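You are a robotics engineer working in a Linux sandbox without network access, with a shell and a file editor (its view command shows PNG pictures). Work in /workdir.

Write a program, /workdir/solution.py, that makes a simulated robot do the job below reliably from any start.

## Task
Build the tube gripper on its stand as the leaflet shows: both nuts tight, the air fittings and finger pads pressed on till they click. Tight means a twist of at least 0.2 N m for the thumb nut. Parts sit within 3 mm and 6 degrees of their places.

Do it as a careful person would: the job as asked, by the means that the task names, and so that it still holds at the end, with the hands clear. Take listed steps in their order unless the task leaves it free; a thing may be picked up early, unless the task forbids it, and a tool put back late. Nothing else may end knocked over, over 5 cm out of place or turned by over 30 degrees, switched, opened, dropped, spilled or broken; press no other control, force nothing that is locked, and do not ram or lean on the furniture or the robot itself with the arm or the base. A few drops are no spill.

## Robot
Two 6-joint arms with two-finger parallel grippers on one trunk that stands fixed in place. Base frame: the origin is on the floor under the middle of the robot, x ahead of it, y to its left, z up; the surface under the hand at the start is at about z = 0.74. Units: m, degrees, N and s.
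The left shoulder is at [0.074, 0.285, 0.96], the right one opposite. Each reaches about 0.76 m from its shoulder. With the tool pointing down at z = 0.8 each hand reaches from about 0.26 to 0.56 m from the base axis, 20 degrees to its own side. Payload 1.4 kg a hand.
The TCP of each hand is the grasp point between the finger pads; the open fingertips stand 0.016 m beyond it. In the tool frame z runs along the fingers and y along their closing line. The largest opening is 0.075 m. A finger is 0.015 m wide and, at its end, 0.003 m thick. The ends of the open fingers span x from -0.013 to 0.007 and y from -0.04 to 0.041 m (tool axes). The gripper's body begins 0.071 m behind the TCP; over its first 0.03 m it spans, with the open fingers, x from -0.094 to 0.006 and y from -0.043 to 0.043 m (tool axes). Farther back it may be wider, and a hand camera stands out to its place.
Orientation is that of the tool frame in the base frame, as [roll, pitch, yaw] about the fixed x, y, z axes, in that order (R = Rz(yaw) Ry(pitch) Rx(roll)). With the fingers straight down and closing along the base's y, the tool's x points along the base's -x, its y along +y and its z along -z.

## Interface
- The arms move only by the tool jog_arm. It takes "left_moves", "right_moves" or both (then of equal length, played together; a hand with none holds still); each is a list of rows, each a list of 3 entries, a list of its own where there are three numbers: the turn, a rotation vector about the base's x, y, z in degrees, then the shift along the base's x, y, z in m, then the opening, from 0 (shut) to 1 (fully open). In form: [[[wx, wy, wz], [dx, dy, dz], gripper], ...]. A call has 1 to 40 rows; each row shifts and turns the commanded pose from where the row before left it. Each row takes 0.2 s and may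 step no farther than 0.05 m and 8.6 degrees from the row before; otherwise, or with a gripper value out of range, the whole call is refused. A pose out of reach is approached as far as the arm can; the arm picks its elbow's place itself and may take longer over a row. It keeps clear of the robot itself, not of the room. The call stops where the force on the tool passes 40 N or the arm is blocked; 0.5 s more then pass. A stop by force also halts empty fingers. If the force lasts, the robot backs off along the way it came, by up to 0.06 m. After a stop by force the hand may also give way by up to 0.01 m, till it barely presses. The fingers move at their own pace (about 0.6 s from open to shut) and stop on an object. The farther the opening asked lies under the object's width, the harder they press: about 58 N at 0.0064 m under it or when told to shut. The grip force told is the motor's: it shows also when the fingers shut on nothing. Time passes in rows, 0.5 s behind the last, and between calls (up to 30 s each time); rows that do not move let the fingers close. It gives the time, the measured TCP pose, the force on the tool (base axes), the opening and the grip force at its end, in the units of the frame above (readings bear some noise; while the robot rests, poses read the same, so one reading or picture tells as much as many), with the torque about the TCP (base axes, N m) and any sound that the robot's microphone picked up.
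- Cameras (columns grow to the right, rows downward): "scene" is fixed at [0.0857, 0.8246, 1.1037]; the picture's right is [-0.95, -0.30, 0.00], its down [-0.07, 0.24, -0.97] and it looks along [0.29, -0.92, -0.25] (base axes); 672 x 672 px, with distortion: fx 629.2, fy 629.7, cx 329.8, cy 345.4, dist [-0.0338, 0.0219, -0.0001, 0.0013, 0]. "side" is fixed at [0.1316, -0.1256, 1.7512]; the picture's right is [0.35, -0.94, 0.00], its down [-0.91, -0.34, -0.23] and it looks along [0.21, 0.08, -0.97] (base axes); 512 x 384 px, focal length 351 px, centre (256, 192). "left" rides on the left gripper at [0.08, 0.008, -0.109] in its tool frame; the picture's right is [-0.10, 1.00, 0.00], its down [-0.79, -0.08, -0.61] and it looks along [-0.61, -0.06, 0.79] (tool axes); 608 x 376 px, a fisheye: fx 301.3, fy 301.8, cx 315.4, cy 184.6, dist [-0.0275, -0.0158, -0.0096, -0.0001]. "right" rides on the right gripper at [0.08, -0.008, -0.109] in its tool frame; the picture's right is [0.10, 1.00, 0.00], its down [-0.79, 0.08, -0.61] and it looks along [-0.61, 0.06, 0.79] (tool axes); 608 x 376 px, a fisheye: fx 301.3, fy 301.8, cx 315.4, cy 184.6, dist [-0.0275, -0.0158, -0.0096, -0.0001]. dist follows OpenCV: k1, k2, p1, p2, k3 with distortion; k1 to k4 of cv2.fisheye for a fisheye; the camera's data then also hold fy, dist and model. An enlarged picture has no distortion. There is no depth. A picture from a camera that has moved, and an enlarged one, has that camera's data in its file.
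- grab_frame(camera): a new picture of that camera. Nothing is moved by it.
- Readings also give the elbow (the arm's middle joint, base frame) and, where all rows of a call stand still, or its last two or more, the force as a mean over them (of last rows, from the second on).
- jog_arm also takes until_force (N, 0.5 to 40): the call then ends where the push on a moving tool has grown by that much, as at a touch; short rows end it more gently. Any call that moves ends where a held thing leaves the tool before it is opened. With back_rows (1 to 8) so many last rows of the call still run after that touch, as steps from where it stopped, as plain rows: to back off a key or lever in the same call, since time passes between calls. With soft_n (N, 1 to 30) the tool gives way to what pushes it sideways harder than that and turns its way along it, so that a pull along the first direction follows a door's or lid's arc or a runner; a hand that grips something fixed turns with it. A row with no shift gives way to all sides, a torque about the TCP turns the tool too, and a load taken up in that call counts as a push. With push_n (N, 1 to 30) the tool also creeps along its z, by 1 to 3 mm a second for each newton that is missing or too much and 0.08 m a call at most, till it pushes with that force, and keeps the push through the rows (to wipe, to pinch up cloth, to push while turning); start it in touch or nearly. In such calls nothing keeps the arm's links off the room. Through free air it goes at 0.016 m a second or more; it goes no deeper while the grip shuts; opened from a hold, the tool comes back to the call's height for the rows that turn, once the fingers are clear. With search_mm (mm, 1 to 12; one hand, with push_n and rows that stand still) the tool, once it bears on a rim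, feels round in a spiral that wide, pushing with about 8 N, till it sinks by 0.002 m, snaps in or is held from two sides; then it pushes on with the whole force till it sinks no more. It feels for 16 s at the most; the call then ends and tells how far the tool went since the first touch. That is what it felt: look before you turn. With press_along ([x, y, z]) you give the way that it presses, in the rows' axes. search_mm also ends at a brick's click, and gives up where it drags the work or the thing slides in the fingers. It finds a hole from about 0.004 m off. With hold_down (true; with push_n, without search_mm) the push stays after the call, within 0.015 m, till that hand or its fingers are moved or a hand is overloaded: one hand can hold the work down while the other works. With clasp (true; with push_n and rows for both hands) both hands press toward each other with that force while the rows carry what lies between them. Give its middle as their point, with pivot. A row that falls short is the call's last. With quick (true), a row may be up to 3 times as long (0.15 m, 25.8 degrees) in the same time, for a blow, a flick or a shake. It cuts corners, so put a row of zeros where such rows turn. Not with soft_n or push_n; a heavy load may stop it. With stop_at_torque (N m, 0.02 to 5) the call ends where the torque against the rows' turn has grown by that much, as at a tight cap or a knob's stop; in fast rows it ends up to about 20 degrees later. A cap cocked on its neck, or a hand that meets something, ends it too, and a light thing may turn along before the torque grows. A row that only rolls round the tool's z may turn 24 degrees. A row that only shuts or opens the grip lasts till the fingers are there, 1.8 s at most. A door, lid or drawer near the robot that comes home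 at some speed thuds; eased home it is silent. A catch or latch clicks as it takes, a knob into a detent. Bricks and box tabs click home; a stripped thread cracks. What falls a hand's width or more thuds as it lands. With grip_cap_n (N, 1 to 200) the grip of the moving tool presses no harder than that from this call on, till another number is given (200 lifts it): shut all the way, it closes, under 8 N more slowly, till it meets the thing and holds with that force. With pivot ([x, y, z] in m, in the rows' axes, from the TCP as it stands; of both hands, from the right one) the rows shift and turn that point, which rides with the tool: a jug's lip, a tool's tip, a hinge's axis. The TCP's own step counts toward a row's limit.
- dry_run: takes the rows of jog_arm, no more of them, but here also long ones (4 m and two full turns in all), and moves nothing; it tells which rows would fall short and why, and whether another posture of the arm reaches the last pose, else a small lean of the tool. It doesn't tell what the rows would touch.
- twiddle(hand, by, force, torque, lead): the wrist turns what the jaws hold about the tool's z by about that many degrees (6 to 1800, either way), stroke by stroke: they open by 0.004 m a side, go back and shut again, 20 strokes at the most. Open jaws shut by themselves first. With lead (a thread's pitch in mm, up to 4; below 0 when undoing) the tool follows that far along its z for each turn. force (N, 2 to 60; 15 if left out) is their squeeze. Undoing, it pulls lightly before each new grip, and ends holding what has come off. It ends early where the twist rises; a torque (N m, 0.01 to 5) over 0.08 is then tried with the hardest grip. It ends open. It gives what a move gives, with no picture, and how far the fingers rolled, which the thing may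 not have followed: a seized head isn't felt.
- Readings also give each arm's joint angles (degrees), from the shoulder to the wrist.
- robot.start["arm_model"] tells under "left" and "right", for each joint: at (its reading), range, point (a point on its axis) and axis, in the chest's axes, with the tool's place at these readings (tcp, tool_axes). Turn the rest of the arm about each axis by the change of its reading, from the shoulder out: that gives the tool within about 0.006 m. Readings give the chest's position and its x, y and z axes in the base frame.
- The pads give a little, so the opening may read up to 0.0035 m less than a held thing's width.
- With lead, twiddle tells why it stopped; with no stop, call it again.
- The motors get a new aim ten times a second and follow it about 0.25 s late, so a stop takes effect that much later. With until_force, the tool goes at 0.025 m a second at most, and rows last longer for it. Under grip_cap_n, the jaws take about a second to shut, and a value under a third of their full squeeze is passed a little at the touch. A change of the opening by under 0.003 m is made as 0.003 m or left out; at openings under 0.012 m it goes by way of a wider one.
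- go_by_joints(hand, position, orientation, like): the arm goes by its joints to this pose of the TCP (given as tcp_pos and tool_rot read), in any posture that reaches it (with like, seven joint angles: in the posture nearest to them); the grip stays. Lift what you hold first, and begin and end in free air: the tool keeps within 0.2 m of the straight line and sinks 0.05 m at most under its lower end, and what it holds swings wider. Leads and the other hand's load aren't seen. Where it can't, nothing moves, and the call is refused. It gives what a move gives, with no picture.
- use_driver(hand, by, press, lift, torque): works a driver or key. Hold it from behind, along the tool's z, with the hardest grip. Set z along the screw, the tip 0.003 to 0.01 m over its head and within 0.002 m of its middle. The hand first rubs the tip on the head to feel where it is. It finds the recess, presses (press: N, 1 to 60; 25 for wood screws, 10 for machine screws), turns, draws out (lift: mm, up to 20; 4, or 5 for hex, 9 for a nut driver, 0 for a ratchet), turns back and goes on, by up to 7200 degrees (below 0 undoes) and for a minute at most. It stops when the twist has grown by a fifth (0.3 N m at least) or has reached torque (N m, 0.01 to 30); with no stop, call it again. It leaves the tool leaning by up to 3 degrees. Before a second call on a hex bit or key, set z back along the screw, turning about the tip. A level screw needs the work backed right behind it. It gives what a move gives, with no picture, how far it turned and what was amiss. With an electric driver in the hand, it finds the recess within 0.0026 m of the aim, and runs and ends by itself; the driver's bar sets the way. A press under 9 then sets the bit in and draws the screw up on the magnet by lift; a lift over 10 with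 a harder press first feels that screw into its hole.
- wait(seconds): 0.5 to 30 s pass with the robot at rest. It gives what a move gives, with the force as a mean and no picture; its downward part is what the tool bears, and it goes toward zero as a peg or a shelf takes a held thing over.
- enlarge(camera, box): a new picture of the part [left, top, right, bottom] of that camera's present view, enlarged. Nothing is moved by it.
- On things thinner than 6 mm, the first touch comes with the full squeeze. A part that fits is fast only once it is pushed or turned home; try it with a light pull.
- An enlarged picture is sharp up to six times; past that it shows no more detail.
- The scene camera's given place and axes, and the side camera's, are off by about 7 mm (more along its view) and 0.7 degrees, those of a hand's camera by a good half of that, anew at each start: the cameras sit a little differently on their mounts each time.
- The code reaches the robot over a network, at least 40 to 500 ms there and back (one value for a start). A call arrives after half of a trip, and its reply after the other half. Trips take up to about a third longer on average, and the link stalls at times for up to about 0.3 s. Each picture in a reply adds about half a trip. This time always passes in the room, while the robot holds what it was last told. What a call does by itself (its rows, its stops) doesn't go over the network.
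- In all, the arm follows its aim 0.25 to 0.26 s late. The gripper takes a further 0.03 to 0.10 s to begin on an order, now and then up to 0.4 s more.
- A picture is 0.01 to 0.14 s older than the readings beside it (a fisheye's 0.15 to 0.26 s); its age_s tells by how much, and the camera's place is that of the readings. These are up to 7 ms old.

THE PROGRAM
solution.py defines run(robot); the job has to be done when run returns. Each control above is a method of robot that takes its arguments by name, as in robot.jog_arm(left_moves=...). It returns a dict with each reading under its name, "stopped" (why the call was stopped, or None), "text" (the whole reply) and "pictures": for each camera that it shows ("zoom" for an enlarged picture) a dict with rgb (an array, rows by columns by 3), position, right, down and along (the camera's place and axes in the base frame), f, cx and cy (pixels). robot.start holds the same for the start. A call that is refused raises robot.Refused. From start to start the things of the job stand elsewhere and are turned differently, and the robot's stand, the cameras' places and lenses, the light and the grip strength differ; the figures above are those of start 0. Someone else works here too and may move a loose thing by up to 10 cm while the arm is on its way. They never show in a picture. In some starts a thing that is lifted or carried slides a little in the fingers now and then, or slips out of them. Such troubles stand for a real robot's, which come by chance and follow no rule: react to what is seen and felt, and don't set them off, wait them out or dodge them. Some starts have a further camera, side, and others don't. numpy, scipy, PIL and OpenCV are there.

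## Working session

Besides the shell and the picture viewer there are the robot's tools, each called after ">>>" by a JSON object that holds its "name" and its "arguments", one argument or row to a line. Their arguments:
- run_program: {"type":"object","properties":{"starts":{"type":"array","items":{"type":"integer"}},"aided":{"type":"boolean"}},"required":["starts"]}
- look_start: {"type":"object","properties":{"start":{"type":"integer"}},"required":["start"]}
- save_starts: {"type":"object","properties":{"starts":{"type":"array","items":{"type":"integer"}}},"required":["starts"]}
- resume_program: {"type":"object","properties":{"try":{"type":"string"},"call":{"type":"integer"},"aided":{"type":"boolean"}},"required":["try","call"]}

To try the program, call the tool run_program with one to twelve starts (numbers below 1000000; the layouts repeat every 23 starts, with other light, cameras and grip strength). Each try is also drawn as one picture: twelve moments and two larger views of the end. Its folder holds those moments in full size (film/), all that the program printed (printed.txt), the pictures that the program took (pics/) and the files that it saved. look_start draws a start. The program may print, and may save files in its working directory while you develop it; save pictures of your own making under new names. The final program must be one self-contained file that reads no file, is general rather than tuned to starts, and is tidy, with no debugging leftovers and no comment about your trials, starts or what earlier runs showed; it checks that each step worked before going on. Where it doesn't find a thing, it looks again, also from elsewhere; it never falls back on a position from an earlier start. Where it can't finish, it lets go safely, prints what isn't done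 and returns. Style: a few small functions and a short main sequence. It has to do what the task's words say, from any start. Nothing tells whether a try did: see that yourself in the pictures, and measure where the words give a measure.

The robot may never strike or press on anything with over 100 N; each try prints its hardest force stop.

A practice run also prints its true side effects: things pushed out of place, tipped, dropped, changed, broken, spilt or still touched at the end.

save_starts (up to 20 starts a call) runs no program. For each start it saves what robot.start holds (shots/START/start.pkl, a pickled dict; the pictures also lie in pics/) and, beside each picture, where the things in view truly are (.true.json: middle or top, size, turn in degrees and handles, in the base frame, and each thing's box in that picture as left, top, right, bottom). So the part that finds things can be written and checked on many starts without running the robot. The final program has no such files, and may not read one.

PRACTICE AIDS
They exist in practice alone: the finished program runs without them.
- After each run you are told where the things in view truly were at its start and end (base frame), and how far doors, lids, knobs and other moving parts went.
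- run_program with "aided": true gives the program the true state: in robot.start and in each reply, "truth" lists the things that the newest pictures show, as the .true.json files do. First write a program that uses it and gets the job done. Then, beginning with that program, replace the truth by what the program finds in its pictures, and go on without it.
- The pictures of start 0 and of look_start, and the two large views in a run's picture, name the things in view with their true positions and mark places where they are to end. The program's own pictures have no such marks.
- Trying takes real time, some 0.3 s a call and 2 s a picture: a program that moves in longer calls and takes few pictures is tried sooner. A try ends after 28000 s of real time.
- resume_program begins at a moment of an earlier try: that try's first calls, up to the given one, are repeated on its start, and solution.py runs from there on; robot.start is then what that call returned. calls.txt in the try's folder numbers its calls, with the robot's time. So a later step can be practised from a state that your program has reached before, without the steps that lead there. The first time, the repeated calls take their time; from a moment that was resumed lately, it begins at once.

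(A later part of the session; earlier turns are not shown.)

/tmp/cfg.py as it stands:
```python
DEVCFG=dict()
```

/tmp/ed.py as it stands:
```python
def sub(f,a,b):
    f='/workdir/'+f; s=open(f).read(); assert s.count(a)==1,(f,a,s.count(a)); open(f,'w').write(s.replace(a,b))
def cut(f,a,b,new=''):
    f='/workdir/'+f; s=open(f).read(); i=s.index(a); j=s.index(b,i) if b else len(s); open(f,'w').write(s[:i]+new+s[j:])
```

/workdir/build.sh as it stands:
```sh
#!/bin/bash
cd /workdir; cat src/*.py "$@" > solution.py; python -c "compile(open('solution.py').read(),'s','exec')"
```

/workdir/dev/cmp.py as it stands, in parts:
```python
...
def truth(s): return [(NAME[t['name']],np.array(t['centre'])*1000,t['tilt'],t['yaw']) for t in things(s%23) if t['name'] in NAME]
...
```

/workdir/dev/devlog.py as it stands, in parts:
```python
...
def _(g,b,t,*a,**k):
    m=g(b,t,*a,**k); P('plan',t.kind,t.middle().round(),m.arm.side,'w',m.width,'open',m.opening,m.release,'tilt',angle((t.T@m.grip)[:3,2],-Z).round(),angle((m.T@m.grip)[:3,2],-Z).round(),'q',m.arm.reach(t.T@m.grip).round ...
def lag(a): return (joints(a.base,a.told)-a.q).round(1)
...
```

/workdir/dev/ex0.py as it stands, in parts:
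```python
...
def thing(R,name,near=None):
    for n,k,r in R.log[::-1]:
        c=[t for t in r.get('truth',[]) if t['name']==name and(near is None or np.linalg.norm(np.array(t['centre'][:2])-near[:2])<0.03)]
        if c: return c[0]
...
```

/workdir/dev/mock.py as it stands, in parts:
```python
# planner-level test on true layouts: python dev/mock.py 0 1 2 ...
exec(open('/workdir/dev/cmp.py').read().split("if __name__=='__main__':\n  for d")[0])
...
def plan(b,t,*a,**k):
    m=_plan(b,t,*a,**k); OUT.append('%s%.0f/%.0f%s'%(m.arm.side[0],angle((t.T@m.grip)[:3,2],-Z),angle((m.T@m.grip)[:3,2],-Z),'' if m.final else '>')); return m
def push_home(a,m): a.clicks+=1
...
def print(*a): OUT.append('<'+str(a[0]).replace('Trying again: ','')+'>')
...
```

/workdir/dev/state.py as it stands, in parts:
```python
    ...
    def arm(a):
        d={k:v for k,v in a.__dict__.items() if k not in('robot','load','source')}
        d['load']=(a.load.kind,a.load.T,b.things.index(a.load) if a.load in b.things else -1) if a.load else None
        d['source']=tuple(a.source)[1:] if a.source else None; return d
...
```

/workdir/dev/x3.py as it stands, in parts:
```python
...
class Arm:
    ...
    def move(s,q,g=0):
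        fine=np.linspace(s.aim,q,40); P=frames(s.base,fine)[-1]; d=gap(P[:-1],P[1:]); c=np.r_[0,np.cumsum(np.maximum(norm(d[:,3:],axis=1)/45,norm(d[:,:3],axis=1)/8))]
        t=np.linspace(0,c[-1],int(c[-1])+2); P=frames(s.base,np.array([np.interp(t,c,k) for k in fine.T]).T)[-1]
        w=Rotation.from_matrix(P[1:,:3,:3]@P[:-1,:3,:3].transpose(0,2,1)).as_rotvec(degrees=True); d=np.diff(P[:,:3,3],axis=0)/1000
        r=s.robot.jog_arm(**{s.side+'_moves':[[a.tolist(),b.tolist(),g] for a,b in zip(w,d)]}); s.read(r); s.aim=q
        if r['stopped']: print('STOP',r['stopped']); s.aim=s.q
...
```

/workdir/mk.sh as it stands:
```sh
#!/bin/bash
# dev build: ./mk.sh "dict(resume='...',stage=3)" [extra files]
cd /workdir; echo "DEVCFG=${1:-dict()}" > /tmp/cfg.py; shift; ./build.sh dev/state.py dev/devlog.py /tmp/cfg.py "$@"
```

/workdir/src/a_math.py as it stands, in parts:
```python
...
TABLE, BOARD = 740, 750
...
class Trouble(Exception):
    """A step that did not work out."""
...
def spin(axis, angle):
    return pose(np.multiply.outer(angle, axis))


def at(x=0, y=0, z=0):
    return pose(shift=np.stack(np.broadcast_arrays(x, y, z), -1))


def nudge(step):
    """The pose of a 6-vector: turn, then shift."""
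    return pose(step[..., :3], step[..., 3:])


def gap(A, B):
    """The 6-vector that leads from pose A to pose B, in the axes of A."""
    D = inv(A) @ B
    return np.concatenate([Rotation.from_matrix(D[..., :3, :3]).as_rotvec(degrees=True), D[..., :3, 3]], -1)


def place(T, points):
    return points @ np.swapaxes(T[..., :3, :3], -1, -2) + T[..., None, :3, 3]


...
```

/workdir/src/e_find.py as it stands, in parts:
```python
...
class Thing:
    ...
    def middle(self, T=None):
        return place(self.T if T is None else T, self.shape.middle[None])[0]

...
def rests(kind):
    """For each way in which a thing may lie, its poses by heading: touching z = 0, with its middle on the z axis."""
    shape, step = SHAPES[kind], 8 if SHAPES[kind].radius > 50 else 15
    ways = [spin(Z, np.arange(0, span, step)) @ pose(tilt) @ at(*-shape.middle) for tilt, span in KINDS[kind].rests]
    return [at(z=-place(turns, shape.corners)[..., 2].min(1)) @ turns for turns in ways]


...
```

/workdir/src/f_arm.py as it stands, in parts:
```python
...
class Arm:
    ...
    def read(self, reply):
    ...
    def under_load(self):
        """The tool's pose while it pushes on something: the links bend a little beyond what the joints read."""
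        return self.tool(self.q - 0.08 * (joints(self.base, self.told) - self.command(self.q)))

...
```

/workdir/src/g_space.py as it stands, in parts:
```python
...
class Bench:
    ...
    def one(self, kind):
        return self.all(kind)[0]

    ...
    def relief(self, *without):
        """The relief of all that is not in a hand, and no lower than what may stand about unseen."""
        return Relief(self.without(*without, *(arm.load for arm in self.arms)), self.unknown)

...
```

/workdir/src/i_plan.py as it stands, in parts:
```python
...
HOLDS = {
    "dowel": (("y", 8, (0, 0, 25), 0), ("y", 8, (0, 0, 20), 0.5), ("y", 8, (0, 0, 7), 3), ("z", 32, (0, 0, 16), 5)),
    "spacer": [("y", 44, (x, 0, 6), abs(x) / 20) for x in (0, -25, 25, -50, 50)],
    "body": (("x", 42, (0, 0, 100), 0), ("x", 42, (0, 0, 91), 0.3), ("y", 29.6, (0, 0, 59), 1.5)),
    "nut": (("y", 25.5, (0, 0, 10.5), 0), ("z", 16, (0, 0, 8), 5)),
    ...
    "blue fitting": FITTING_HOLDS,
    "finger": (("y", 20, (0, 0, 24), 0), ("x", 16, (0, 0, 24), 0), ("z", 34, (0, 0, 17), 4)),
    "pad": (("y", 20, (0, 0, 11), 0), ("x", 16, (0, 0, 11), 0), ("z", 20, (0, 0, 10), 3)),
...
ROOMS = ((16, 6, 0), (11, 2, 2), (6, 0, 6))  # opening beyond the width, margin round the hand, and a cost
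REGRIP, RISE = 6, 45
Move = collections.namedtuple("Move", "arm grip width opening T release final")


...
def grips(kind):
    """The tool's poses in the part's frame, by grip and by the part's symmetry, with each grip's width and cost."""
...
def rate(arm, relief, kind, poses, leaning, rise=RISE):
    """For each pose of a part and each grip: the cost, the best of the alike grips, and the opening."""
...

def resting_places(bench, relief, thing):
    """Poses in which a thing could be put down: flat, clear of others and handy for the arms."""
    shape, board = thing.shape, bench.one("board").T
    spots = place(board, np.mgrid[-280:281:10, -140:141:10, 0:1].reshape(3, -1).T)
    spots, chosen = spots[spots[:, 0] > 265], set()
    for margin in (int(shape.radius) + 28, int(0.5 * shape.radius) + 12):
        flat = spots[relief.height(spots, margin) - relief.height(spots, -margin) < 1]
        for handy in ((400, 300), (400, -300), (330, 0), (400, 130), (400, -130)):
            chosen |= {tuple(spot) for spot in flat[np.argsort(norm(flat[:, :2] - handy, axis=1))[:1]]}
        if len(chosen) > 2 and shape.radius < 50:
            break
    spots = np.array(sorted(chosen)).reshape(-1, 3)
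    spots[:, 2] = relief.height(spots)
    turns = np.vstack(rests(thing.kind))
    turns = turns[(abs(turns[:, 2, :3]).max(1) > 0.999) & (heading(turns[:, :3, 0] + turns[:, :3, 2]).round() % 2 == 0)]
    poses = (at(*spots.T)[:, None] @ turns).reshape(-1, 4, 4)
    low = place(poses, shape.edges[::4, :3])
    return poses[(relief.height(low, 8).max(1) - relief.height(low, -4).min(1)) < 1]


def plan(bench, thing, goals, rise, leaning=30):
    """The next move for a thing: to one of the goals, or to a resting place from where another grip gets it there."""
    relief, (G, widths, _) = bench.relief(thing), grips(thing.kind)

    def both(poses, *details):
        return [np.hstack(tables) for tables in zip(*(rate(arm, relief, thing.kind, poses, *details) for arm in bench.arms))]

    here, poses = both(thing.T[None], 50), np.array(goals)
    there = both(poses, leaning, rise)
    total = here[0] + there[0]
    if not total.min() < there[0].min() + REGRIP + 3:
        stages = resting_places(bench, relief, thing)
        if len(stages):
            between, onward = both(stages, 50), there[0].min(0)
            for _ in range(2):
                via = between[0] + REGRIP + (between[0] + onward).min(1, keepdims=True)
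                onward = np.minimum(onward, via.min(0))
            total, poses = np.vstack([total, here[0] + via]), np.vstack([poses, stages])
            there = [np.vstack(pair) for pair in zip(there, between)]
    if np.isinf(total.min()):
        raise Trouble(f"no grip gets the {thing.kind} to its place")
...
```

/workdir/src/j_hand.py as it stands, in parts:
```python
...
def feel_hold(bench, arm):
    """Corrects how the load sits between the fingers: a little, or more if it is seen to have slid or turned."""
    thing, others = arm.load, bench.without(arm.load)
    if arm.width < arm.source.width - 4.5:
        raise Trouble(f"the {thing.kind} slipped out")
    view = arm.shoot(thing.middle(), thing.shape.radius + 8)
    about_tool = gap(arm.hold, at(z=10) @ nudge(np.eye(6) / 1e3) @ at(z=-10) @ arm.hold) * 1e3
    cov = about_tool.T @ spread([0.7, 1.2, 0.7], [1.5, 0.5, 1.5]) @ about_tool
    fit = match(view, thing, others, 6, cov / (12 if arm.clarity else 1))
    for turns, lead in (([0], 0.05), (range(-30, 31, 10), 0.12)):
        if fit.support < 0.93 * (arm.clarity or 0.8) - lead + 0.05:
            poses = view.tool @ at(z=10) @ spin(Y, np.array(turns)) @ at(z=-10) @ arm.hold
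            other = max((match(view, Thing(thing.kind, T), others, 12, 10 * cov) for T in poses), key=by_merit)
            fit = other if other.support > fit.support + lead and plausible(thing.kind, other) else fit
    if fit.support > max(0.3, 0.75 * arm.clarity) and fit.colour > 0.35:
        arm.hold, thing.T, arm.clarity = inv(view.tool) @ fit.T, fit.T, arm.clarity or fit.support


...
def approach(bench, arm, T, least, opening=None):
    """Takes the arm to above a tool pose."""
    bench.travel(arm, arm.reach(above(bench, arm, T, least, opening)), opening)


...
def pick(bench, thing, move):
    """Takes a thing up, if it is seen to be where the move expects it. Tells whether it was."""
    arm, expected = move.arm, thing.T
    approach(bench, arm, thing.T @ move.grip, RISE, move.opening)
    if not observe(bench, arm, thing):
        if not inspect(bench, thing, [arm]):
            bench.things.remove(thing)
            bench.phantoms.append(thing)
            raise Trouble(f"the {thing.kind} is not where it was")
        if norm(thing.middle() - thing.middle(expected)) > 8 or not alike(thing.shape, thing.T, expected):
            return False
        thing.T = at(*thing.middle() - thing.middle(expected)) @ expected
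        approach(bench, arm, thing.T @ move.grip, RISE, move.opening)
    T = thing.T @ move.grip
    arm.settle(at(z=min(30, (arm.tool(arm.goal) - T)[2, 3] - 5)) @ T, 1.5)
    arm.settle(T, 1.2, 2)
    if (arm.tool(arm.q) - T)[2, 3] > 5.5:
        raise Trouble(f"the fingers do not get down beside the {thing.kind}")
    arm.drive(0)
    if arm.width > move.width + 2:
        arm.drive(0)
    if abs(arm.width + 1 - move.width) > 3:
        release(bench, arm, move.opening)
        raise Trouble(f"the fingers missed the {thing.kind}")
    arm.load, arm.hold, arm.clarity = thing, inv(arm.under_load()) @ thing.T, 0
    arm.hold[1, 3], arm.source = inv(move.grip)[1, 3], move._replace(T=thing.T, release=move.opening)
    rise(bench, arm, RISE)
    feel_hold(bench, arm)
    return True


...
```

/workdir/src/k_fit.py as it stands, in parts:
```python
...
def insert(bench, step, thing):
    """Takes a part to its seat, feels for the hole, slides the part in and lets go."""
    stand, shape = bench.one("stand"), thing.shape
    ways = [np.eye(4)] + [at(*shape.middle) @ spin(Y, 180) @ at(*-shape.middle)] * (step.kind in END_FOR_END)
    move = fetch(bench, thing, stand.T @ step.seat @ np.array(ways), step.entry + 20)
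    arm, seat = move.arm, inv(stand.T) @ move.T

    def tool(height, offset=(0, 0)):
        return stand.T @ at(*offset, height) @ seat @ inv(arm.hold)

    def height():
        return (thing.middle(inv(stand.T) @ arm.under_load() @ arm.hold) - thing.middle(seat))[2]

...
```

```bash
cd /workdir; python - <<'E'
exec(open('/workdir/dev/ed.py').read())
sub('src/a_math.py','''def nudge(step):''','''def about(point, T):
    """The same turn, about another point."""
    return at(*point) @ T @ at(*-point)


def nudge(step):''')
sub('src/i_plan.py','''    "dowel": (("y", 8, (0, 0, 25), 0), ("y", 8, (0, 0, 20), 0.5), ("y", 8, (0, 0, 7), 3), ("z", 32, (0, 0, 16), 5)),''',
'''    "dowel": [("y", 8, (0, 0, z), cost) for z, cost in ((25, 0), (20, 0.5), (12, 0.5), (7, 0))] + [("z", 32, (0, 0, 16), 5)],''')
sub('src/i_plan.py','''("y", 29.6, (0, 0, 59), 1.5)),''','''("y", 29.6, (0, 0, 59), 1.5),
             ("y", 10, (18, 0, 105), 6), ("y", 10, (-18, 0, 105), 6)),''')
sub('src/i_plan.py','''    "finger": (("y", 20, (0, 0, 24), 0), ("x", 16, (0, 0, 24), 0), ("z", 34, (0, 0, 17), 4)),''',
'''    "finger": [(axis, width, (0, 0, z), 0) for axis, width in (("y", 20), ("x", 16)) for z in (24, 10)]
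              + [("z", 34, (0, 0, 17), 4)],''')
sub('src/i_plan.py','"arm grip width opening T release final"','"arm skew grip width opening T release final"')
cut('src/i_plan.py','def resting_places(',None,'''def resting_places(bench, relief, thing):
    """Poses in which a thing could be put down: flat, clear of others and handy for the arms."""
    spots = place(bench.one("board").T, np.mgrid[-400:281:12, -140:141:12, 0:1].reshape(3, -1).T)
    spots[:, 2] = relief.height(spots)
    spots = spots[(spots[:, 0] > 265) & (spots[:, 2] < BOARD + 1)]
    distances, poses = norm(spots[:, :2] - np.array(HANDY)[:, None], axis=2), []
    for turn in np.vstack([turns[::2] for turns in rests(thing.kind)]):
        if abs(turn[2, :3]).max() > 0.999 or thing.kind == "body":
            points = spots[:, None] + place(turn, thing.shape.edges[::8, :3])
            room = sum(relief.height(points, margin).max(1) - relief.height(points, -4).min(1) < 1 for margin in (8, 16, 28))
            poses += [at(*spots[i]) @ turn for i in set((distances - 130 * room + 999 * (room == 0)).argmin(1)) if room[i]]
    return np.array(poses).reshape(-1, 4, 4)


def skews(thing):
    """Ways to take a thing a little askew, which the closing fingers put right, and their costs. The first is square."""
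    yaws, leans, lifts = np.reshape(np.meshgrid((0, -12, 12, -24, 24), (0, -5, 5), (0, 2)), (3, -1))
    costs = abs(yaws) / 4 + abs(leans) / 5 + lifts / 2
    poses = about(thing.middle(), at(z=lifts) @ spin(Z, yaws) @ spin(Y, leans)) @ thing.T
    return inv(thing.T) @ poses, costs + 2 * (costs > 0)


def plan(bench, thing, goals, rise, leaning=30):
    """The next move for a thing: to one of the goals, or to a resting place from where another grip gets it there."""
    relief, (G, widths, _), (askew, dearer) = bench.relief(thing), grips(thing.kind), skews(thing)

    def both(poses, *details):
        return [np.hstack(tables) for tables in zip(*(rate(arm, relief, thing.kind, poses, *details) for arm in bench.arms))]

    here, poses = both(thing.T @ askew, 50), np.array(goals)
    there, first = both(poses, leaning, rise), here[0] + dearer[:, None]
    total = first[0] + there[0]
    stages = () if total.min() < there[0].min() + REGRIP + 3 else resting_places(bench, relief, thing)
    if len(stages):
        between, onward = both(stages, 50), there[0].min(0)
        for _ in range(3):
            via = between[0] + REGRIP + (between[0] + onward).min(1, keepdims=True)
            onward = np.minimum(onward, via.min(0))
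        total, poses = np.vstack([total, first.min(0) + via]), np.vstack([poses, stages])
        there = [np.vstack(pair) for pair in zip(there, between)]
    if np.isinf(total.min()):
        raise Trouble(f"no grip gets the {thing.kind} to its place")
    total += min(bench.failures, 4) * 1.5 * bench.dice.random(total.shape[1])
    n, column = np.unravel_index(total.argmin(), total.shape)
    k, s = column % len(G), 0 if n < len(goals) else first[:, column].argmin()
    grip = G[k, here[1][s, column]]
    return Move(bench.arms[column // len(G)], askew[s], grip, widths[k], here[2][s, column] + dearer[s] / 2,
                poses[n] @ G[k, there[1][n, column]] @ inv(grip), there[2][n, column], n < len(goals))


''')
sub('src/i_plan.py','REGRIP, RISE = 6, 45\n','REGRIP, RISE = 6, 45\nHANDY = ((400, 300), (400, -300), (330, 0), (400, 130), (400, -130))\n')
s=open('src/j_hand.py').read()
s=s.replace("    arm, expected = move.arm, thing.T\n    approach(bench, arm, thing.T @ move.grip, RISE","    arm, expected, grip = move.arm, thing.T, move.skew @ move.grip\n    approach(bench, arm, thing.T @ grip, RISE")
s=s.replace("approach(bench, arm, thing.T @ move.grip, RISE","approach(bench, arm, thing.T @ grip, RISE").replace("    T = thing.T @ move.grip\n","    T = thing.T @ grip\n")
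s=s.replace("inv(arm.under_load()) @ thing.T, 0","inv(arm.under_load()) @ thing.T @ move.skew, 0").replace("move._replace(T=thing.T, release","move._replace(T=thing.T @ move.skew, release")
s=s.replace("about_tool = gap(arm.hold, at(z=10) @ nudge(np.eye(6) / 1e3) @ at(z=-10) @ arm.hold) * 1e3","about_tool = gap(arm.hold, about(10 * Z, nudge(np.eye(6) / 1e3)) @ arm.hold) * 1e3")
s=s.replace("view.tool @ at(z=10) @ spin(Y, np.array(turns)) @ at(z=-10) @ arm.hold","view.tool @ about(10 * Z, spin(Y, np.array(turns))) @ arm.hold")
open('src/j_hand.py','w').write(s)
sub('src/k_fit.py','at(*shape.middle) @ spin(Y, 180) @ at(*-shape.middle)','about(shape.middle, spin(Y, 180))')
sub('dev/mock.py',"'' if m.final else '>'","('' if m.final else '>')+('~' if abs(m.skew-np.eye(4)).max()>1e-6 else '')")
sub('dev/devlog.py',"'w',m.width,","'skew',gap(np.eye(4),m.skew)[:3].round(),'w',m.width,")
E
cat dev/state.py | cut -c1-330
python - <<'E'
exec(open('/workdir/dev/cmp.py').read().split("if __name__=='__main__':\n  for d")[0])
for n in range(20):
    tr=truth(n); st=[t for t in tr if t[0]=='stand'][0]; S=at(*st[1][:2],781)@spin(Z,st[3])@at(0,10.2,0)
    o=[(k,place(inv(S),c[None])[0].round().tolist(),tilt) for k,c,tilt,yaw in tr if k!='stand' and abs(place(inv(S),c[None])[0][0])<100 and -75<place(inv(S),c[None])[0][1]<55]
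    if o: print(n,o)
E
(python dev/mock.py 1 2 3 4 5 11 19 > /tmp/o1 2>&1 &); python dev/mock.py 13 14 15 16 17 2>&1 | cut -c1-520 ; sleep 45; cut -c1-520 /tmp/o1
```

```text
def state(b):
    def arm(a):
        d={k:v for k,v in a.__dict__.items() if k not in('robot','load','source')}
        d['load']=(a.load.kind,a.load.T,b.things.index(a.load) if a.load in b.things else -1) if a.load else None
        d['source']=tuple(a.source)[1:] if a.source else None; return d
    return dict(arms=[arm(a) for a in b.arms],things=[dict(kind=t.kind,T=t.T) for t in b.things],done=b.done,failures=b.failures,unknown=b.unknown,
                phantoms=[(t.kind,t.T) for t in b.phantoms])
def restore(b,S):
    b.things=[Thing(d['kind'],d['T']) for d in S['things']]
    b.done,b.failures,b.unknown=S.get('done',0),S.get('failures',0),S.get('unknown',TABLE); b.phantoms=[Thing(*p) for p in S.get('phantoms',[])]
    if b.done: b.one('stand').shape=built(b.done)
    for a,d in zip(b.arms,S['arms']):
        a.__dict__.update(d); l=d['load']; a.source=Move(a,*d['source']) if d.get('source') else None
        a.load=None if l is None else b.things[l] if isinstance(l,int) else b.things[l[2]] if l[2]>=0 else Thing(*l[:2])
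    return b
13 884s cpu68 awk7.9 l0/0 l15/15 r0/0 HAULl(150,140) awk0.1 |dow r30/30 |dow r15/15 |spa l15/15 |bod l52/60> l15/15 |nut r45/15> l45/45 [l84° lean0] |nut r15/15 [l69° lean10] |sen r15/15> l15/15 |sen r0/0> l15/15 |red r46/45>~ l30/60 |blu r20/15>~ l30/60 |fin r30/30 |fin r30/30 |pad l45/45 |pad l45/45
14 786s cpu65 awk1.7 awk1.7 |dow l0/0 |dow r15/15 |spa l18/15 |bod l39/39> l21/30 |nut l0/0 [l57° lean10] |nut l33/60 [l48° lean10] |sen r15/15> l15/15 |sen r60/60 |red r19/0> l30/60 |blu r15/0>~ l30/60 |fin l30/30 |fin r30/30 |pad l0/0> l45/45 |pad r45/45>~ l45/45
15 768s cpu90 awk26.1 l30/30 l0/0 l0/0 l0/0 l1/0 HAULl(160,200) awk1.1 |dow l30/30 |dow l0/0 |spa l19/0>~ l15/15 |bod l0/0 |nut l15/15 [l42° lean10] |nut l0/0 [l108° lean50] |sen r60/60 |sen r45/45 |red r14/15> l30/60 |blu l30/60 |fin l15/15 |fin l15/15 |pad l0/0> l45/45 |pad l45/45> l15/15
16 727s cpu48 awk0.0 awk0.0 |dow l0/0 |dow r30/30 |spa l0/0 |bod l54/54> l21/30 |nut l15/15 [l78° lean20] |nut r15/15 [l90° lean0] |sen l15/15 |sen l15/15 |red r31/60 |blu r31/60 |fin l15/15 |fin r45/45 |pad l45/45 |pad r15/15> r30/60
17 734s cpu74 awk0.0 awk0.0 |dow l45/45>~ l30/60 |dow l0/0 |spa l8/15 |bod l46/46> l1/1> l59/15 |nut l0/0 [l84° lean10] |nut l0/0 [l93° lean10] |sen l15/15 |sen l15/15 |red l15/0> l30/60 |blu l16/75 |fin l15/15 |fin l15/15 |pad l0/0>~ l45/45 |pad l0/0> r30/60
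1 701s cpu53 awk8.0 HAULl(150,40) HAULl(200,80) awk0.0 |dow l0/0 |dow l0/0 |spa l8/0 |bod l45/45 |nut l0/0 [l87° lean0] |nut l15/15 [l120° lean50] |sen l15/15 |sen l30/30> l0/0 |red r1/0> l30/60 |blu l31/60 |fin l15/15 |fin l0/0 |pad r45/45> l15/15 |pad l45/45>~ l45/45
2 668s cpu61 awk0.0 awk0.0 |dow l0/0 |dow l15/15 |spa l10/0 |bod l15/15 |nut l15/15 [l21° lean10] |nut l0/0 [l132° lean20] |sen l0/0 |sen l0/0 |red r14/15> l30/60 |blu l19/30> l30/60 |fin l0/0 |fin l0/0 |pad r0/0>~ r45/45> l45/45 |pad l15/15> l30/60
3 761s cpu70 awk5.6 HAULl(130,140) awk0.0 |dow r30/30 |dow l0/0 |spa l12/0 |bod l30/30> l15/15 |nut r38/60 [l90° lean10] |nut l3/60 [l87° lean0] |sen l30/30 |sen l30/30 |red r5/15> l30/60 |blu r1/0> l45/45 |fin l30/30 |fin l30/30 |pad l0/0> l45/45 |pad r30/30>~ r30/60
4 836s cpu77 awk20.9 r0/0 l0/0 HAULl(150,190) awk0.0 |dow l0/0 |dow l0/0 |spa l9/0 |bod l30/30> l15/15 |nut l21/30 [l84° lean10] |nut r30/30 [l81° lean0] |sen r15/15> l15/15 |sen r0/0> l15/15 |red l31/60 |blu r31/60 |fin r0/0> l45/45 |fin r30/30 |pad l0/0 |pad l0/0> r30/60
5 783s cpu76 awk6.1 l0/0 l0/0 HAULl(160,140) awk0.0 |dow l45/45 |dow l0/0 |spa l8/15> l0/0 |bod l30/30 |nut l15/15 [l66° lean0] |nut l15/15 [l66° lean30] |sen l30/30> l15/15 |sen l30/30> l0/0 |red l14/15> l30/60 |blu r29/30> l30/60 |fin l15/15 |fin l15/15 |pad r45/45> l15/15 |pad l0/0> l45/45
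```

```bash
cd /workdir; cut -c1-420 /tmp/o1 | tail -2; ./mk.sh "dict(fails=5,tmax=2400,vmax=330)"
```

```text
5 783s cpu76 awk6.1 l0/0 l0/0 HAULl(160,140) awk0.0 |dow l45/45 |dow l0/0 |spa l8/15> l0/0 |bod l30/30 |nut l15/15 [l66° lean0] |nut l15/15 [l66° lean30] |sen l30/30> l15/15 |sen l30/30> l0/0 |red l14/15> l30/60 |blu r29/30> l30/60 |fin l15/15 |fin l15/15 |pad r45/45> l15/15 |pad l0/0> l45/45
11 686s cpu54 awk2.5 awk2.5 |dow l30/30 |dow l45/45 |spa l10/0 |bod l67/60 |nut l45/45 [l60° lean10] |nut l15/15 [l48° lean10] |sen l30/30> l30/30 |sen r60/60 |red l44/45>~ l30/60 |blu l31/60 |fin l15/15 |fin l30/30 |pad r45/45> l30/30 |pad r45/45> l30/60
```

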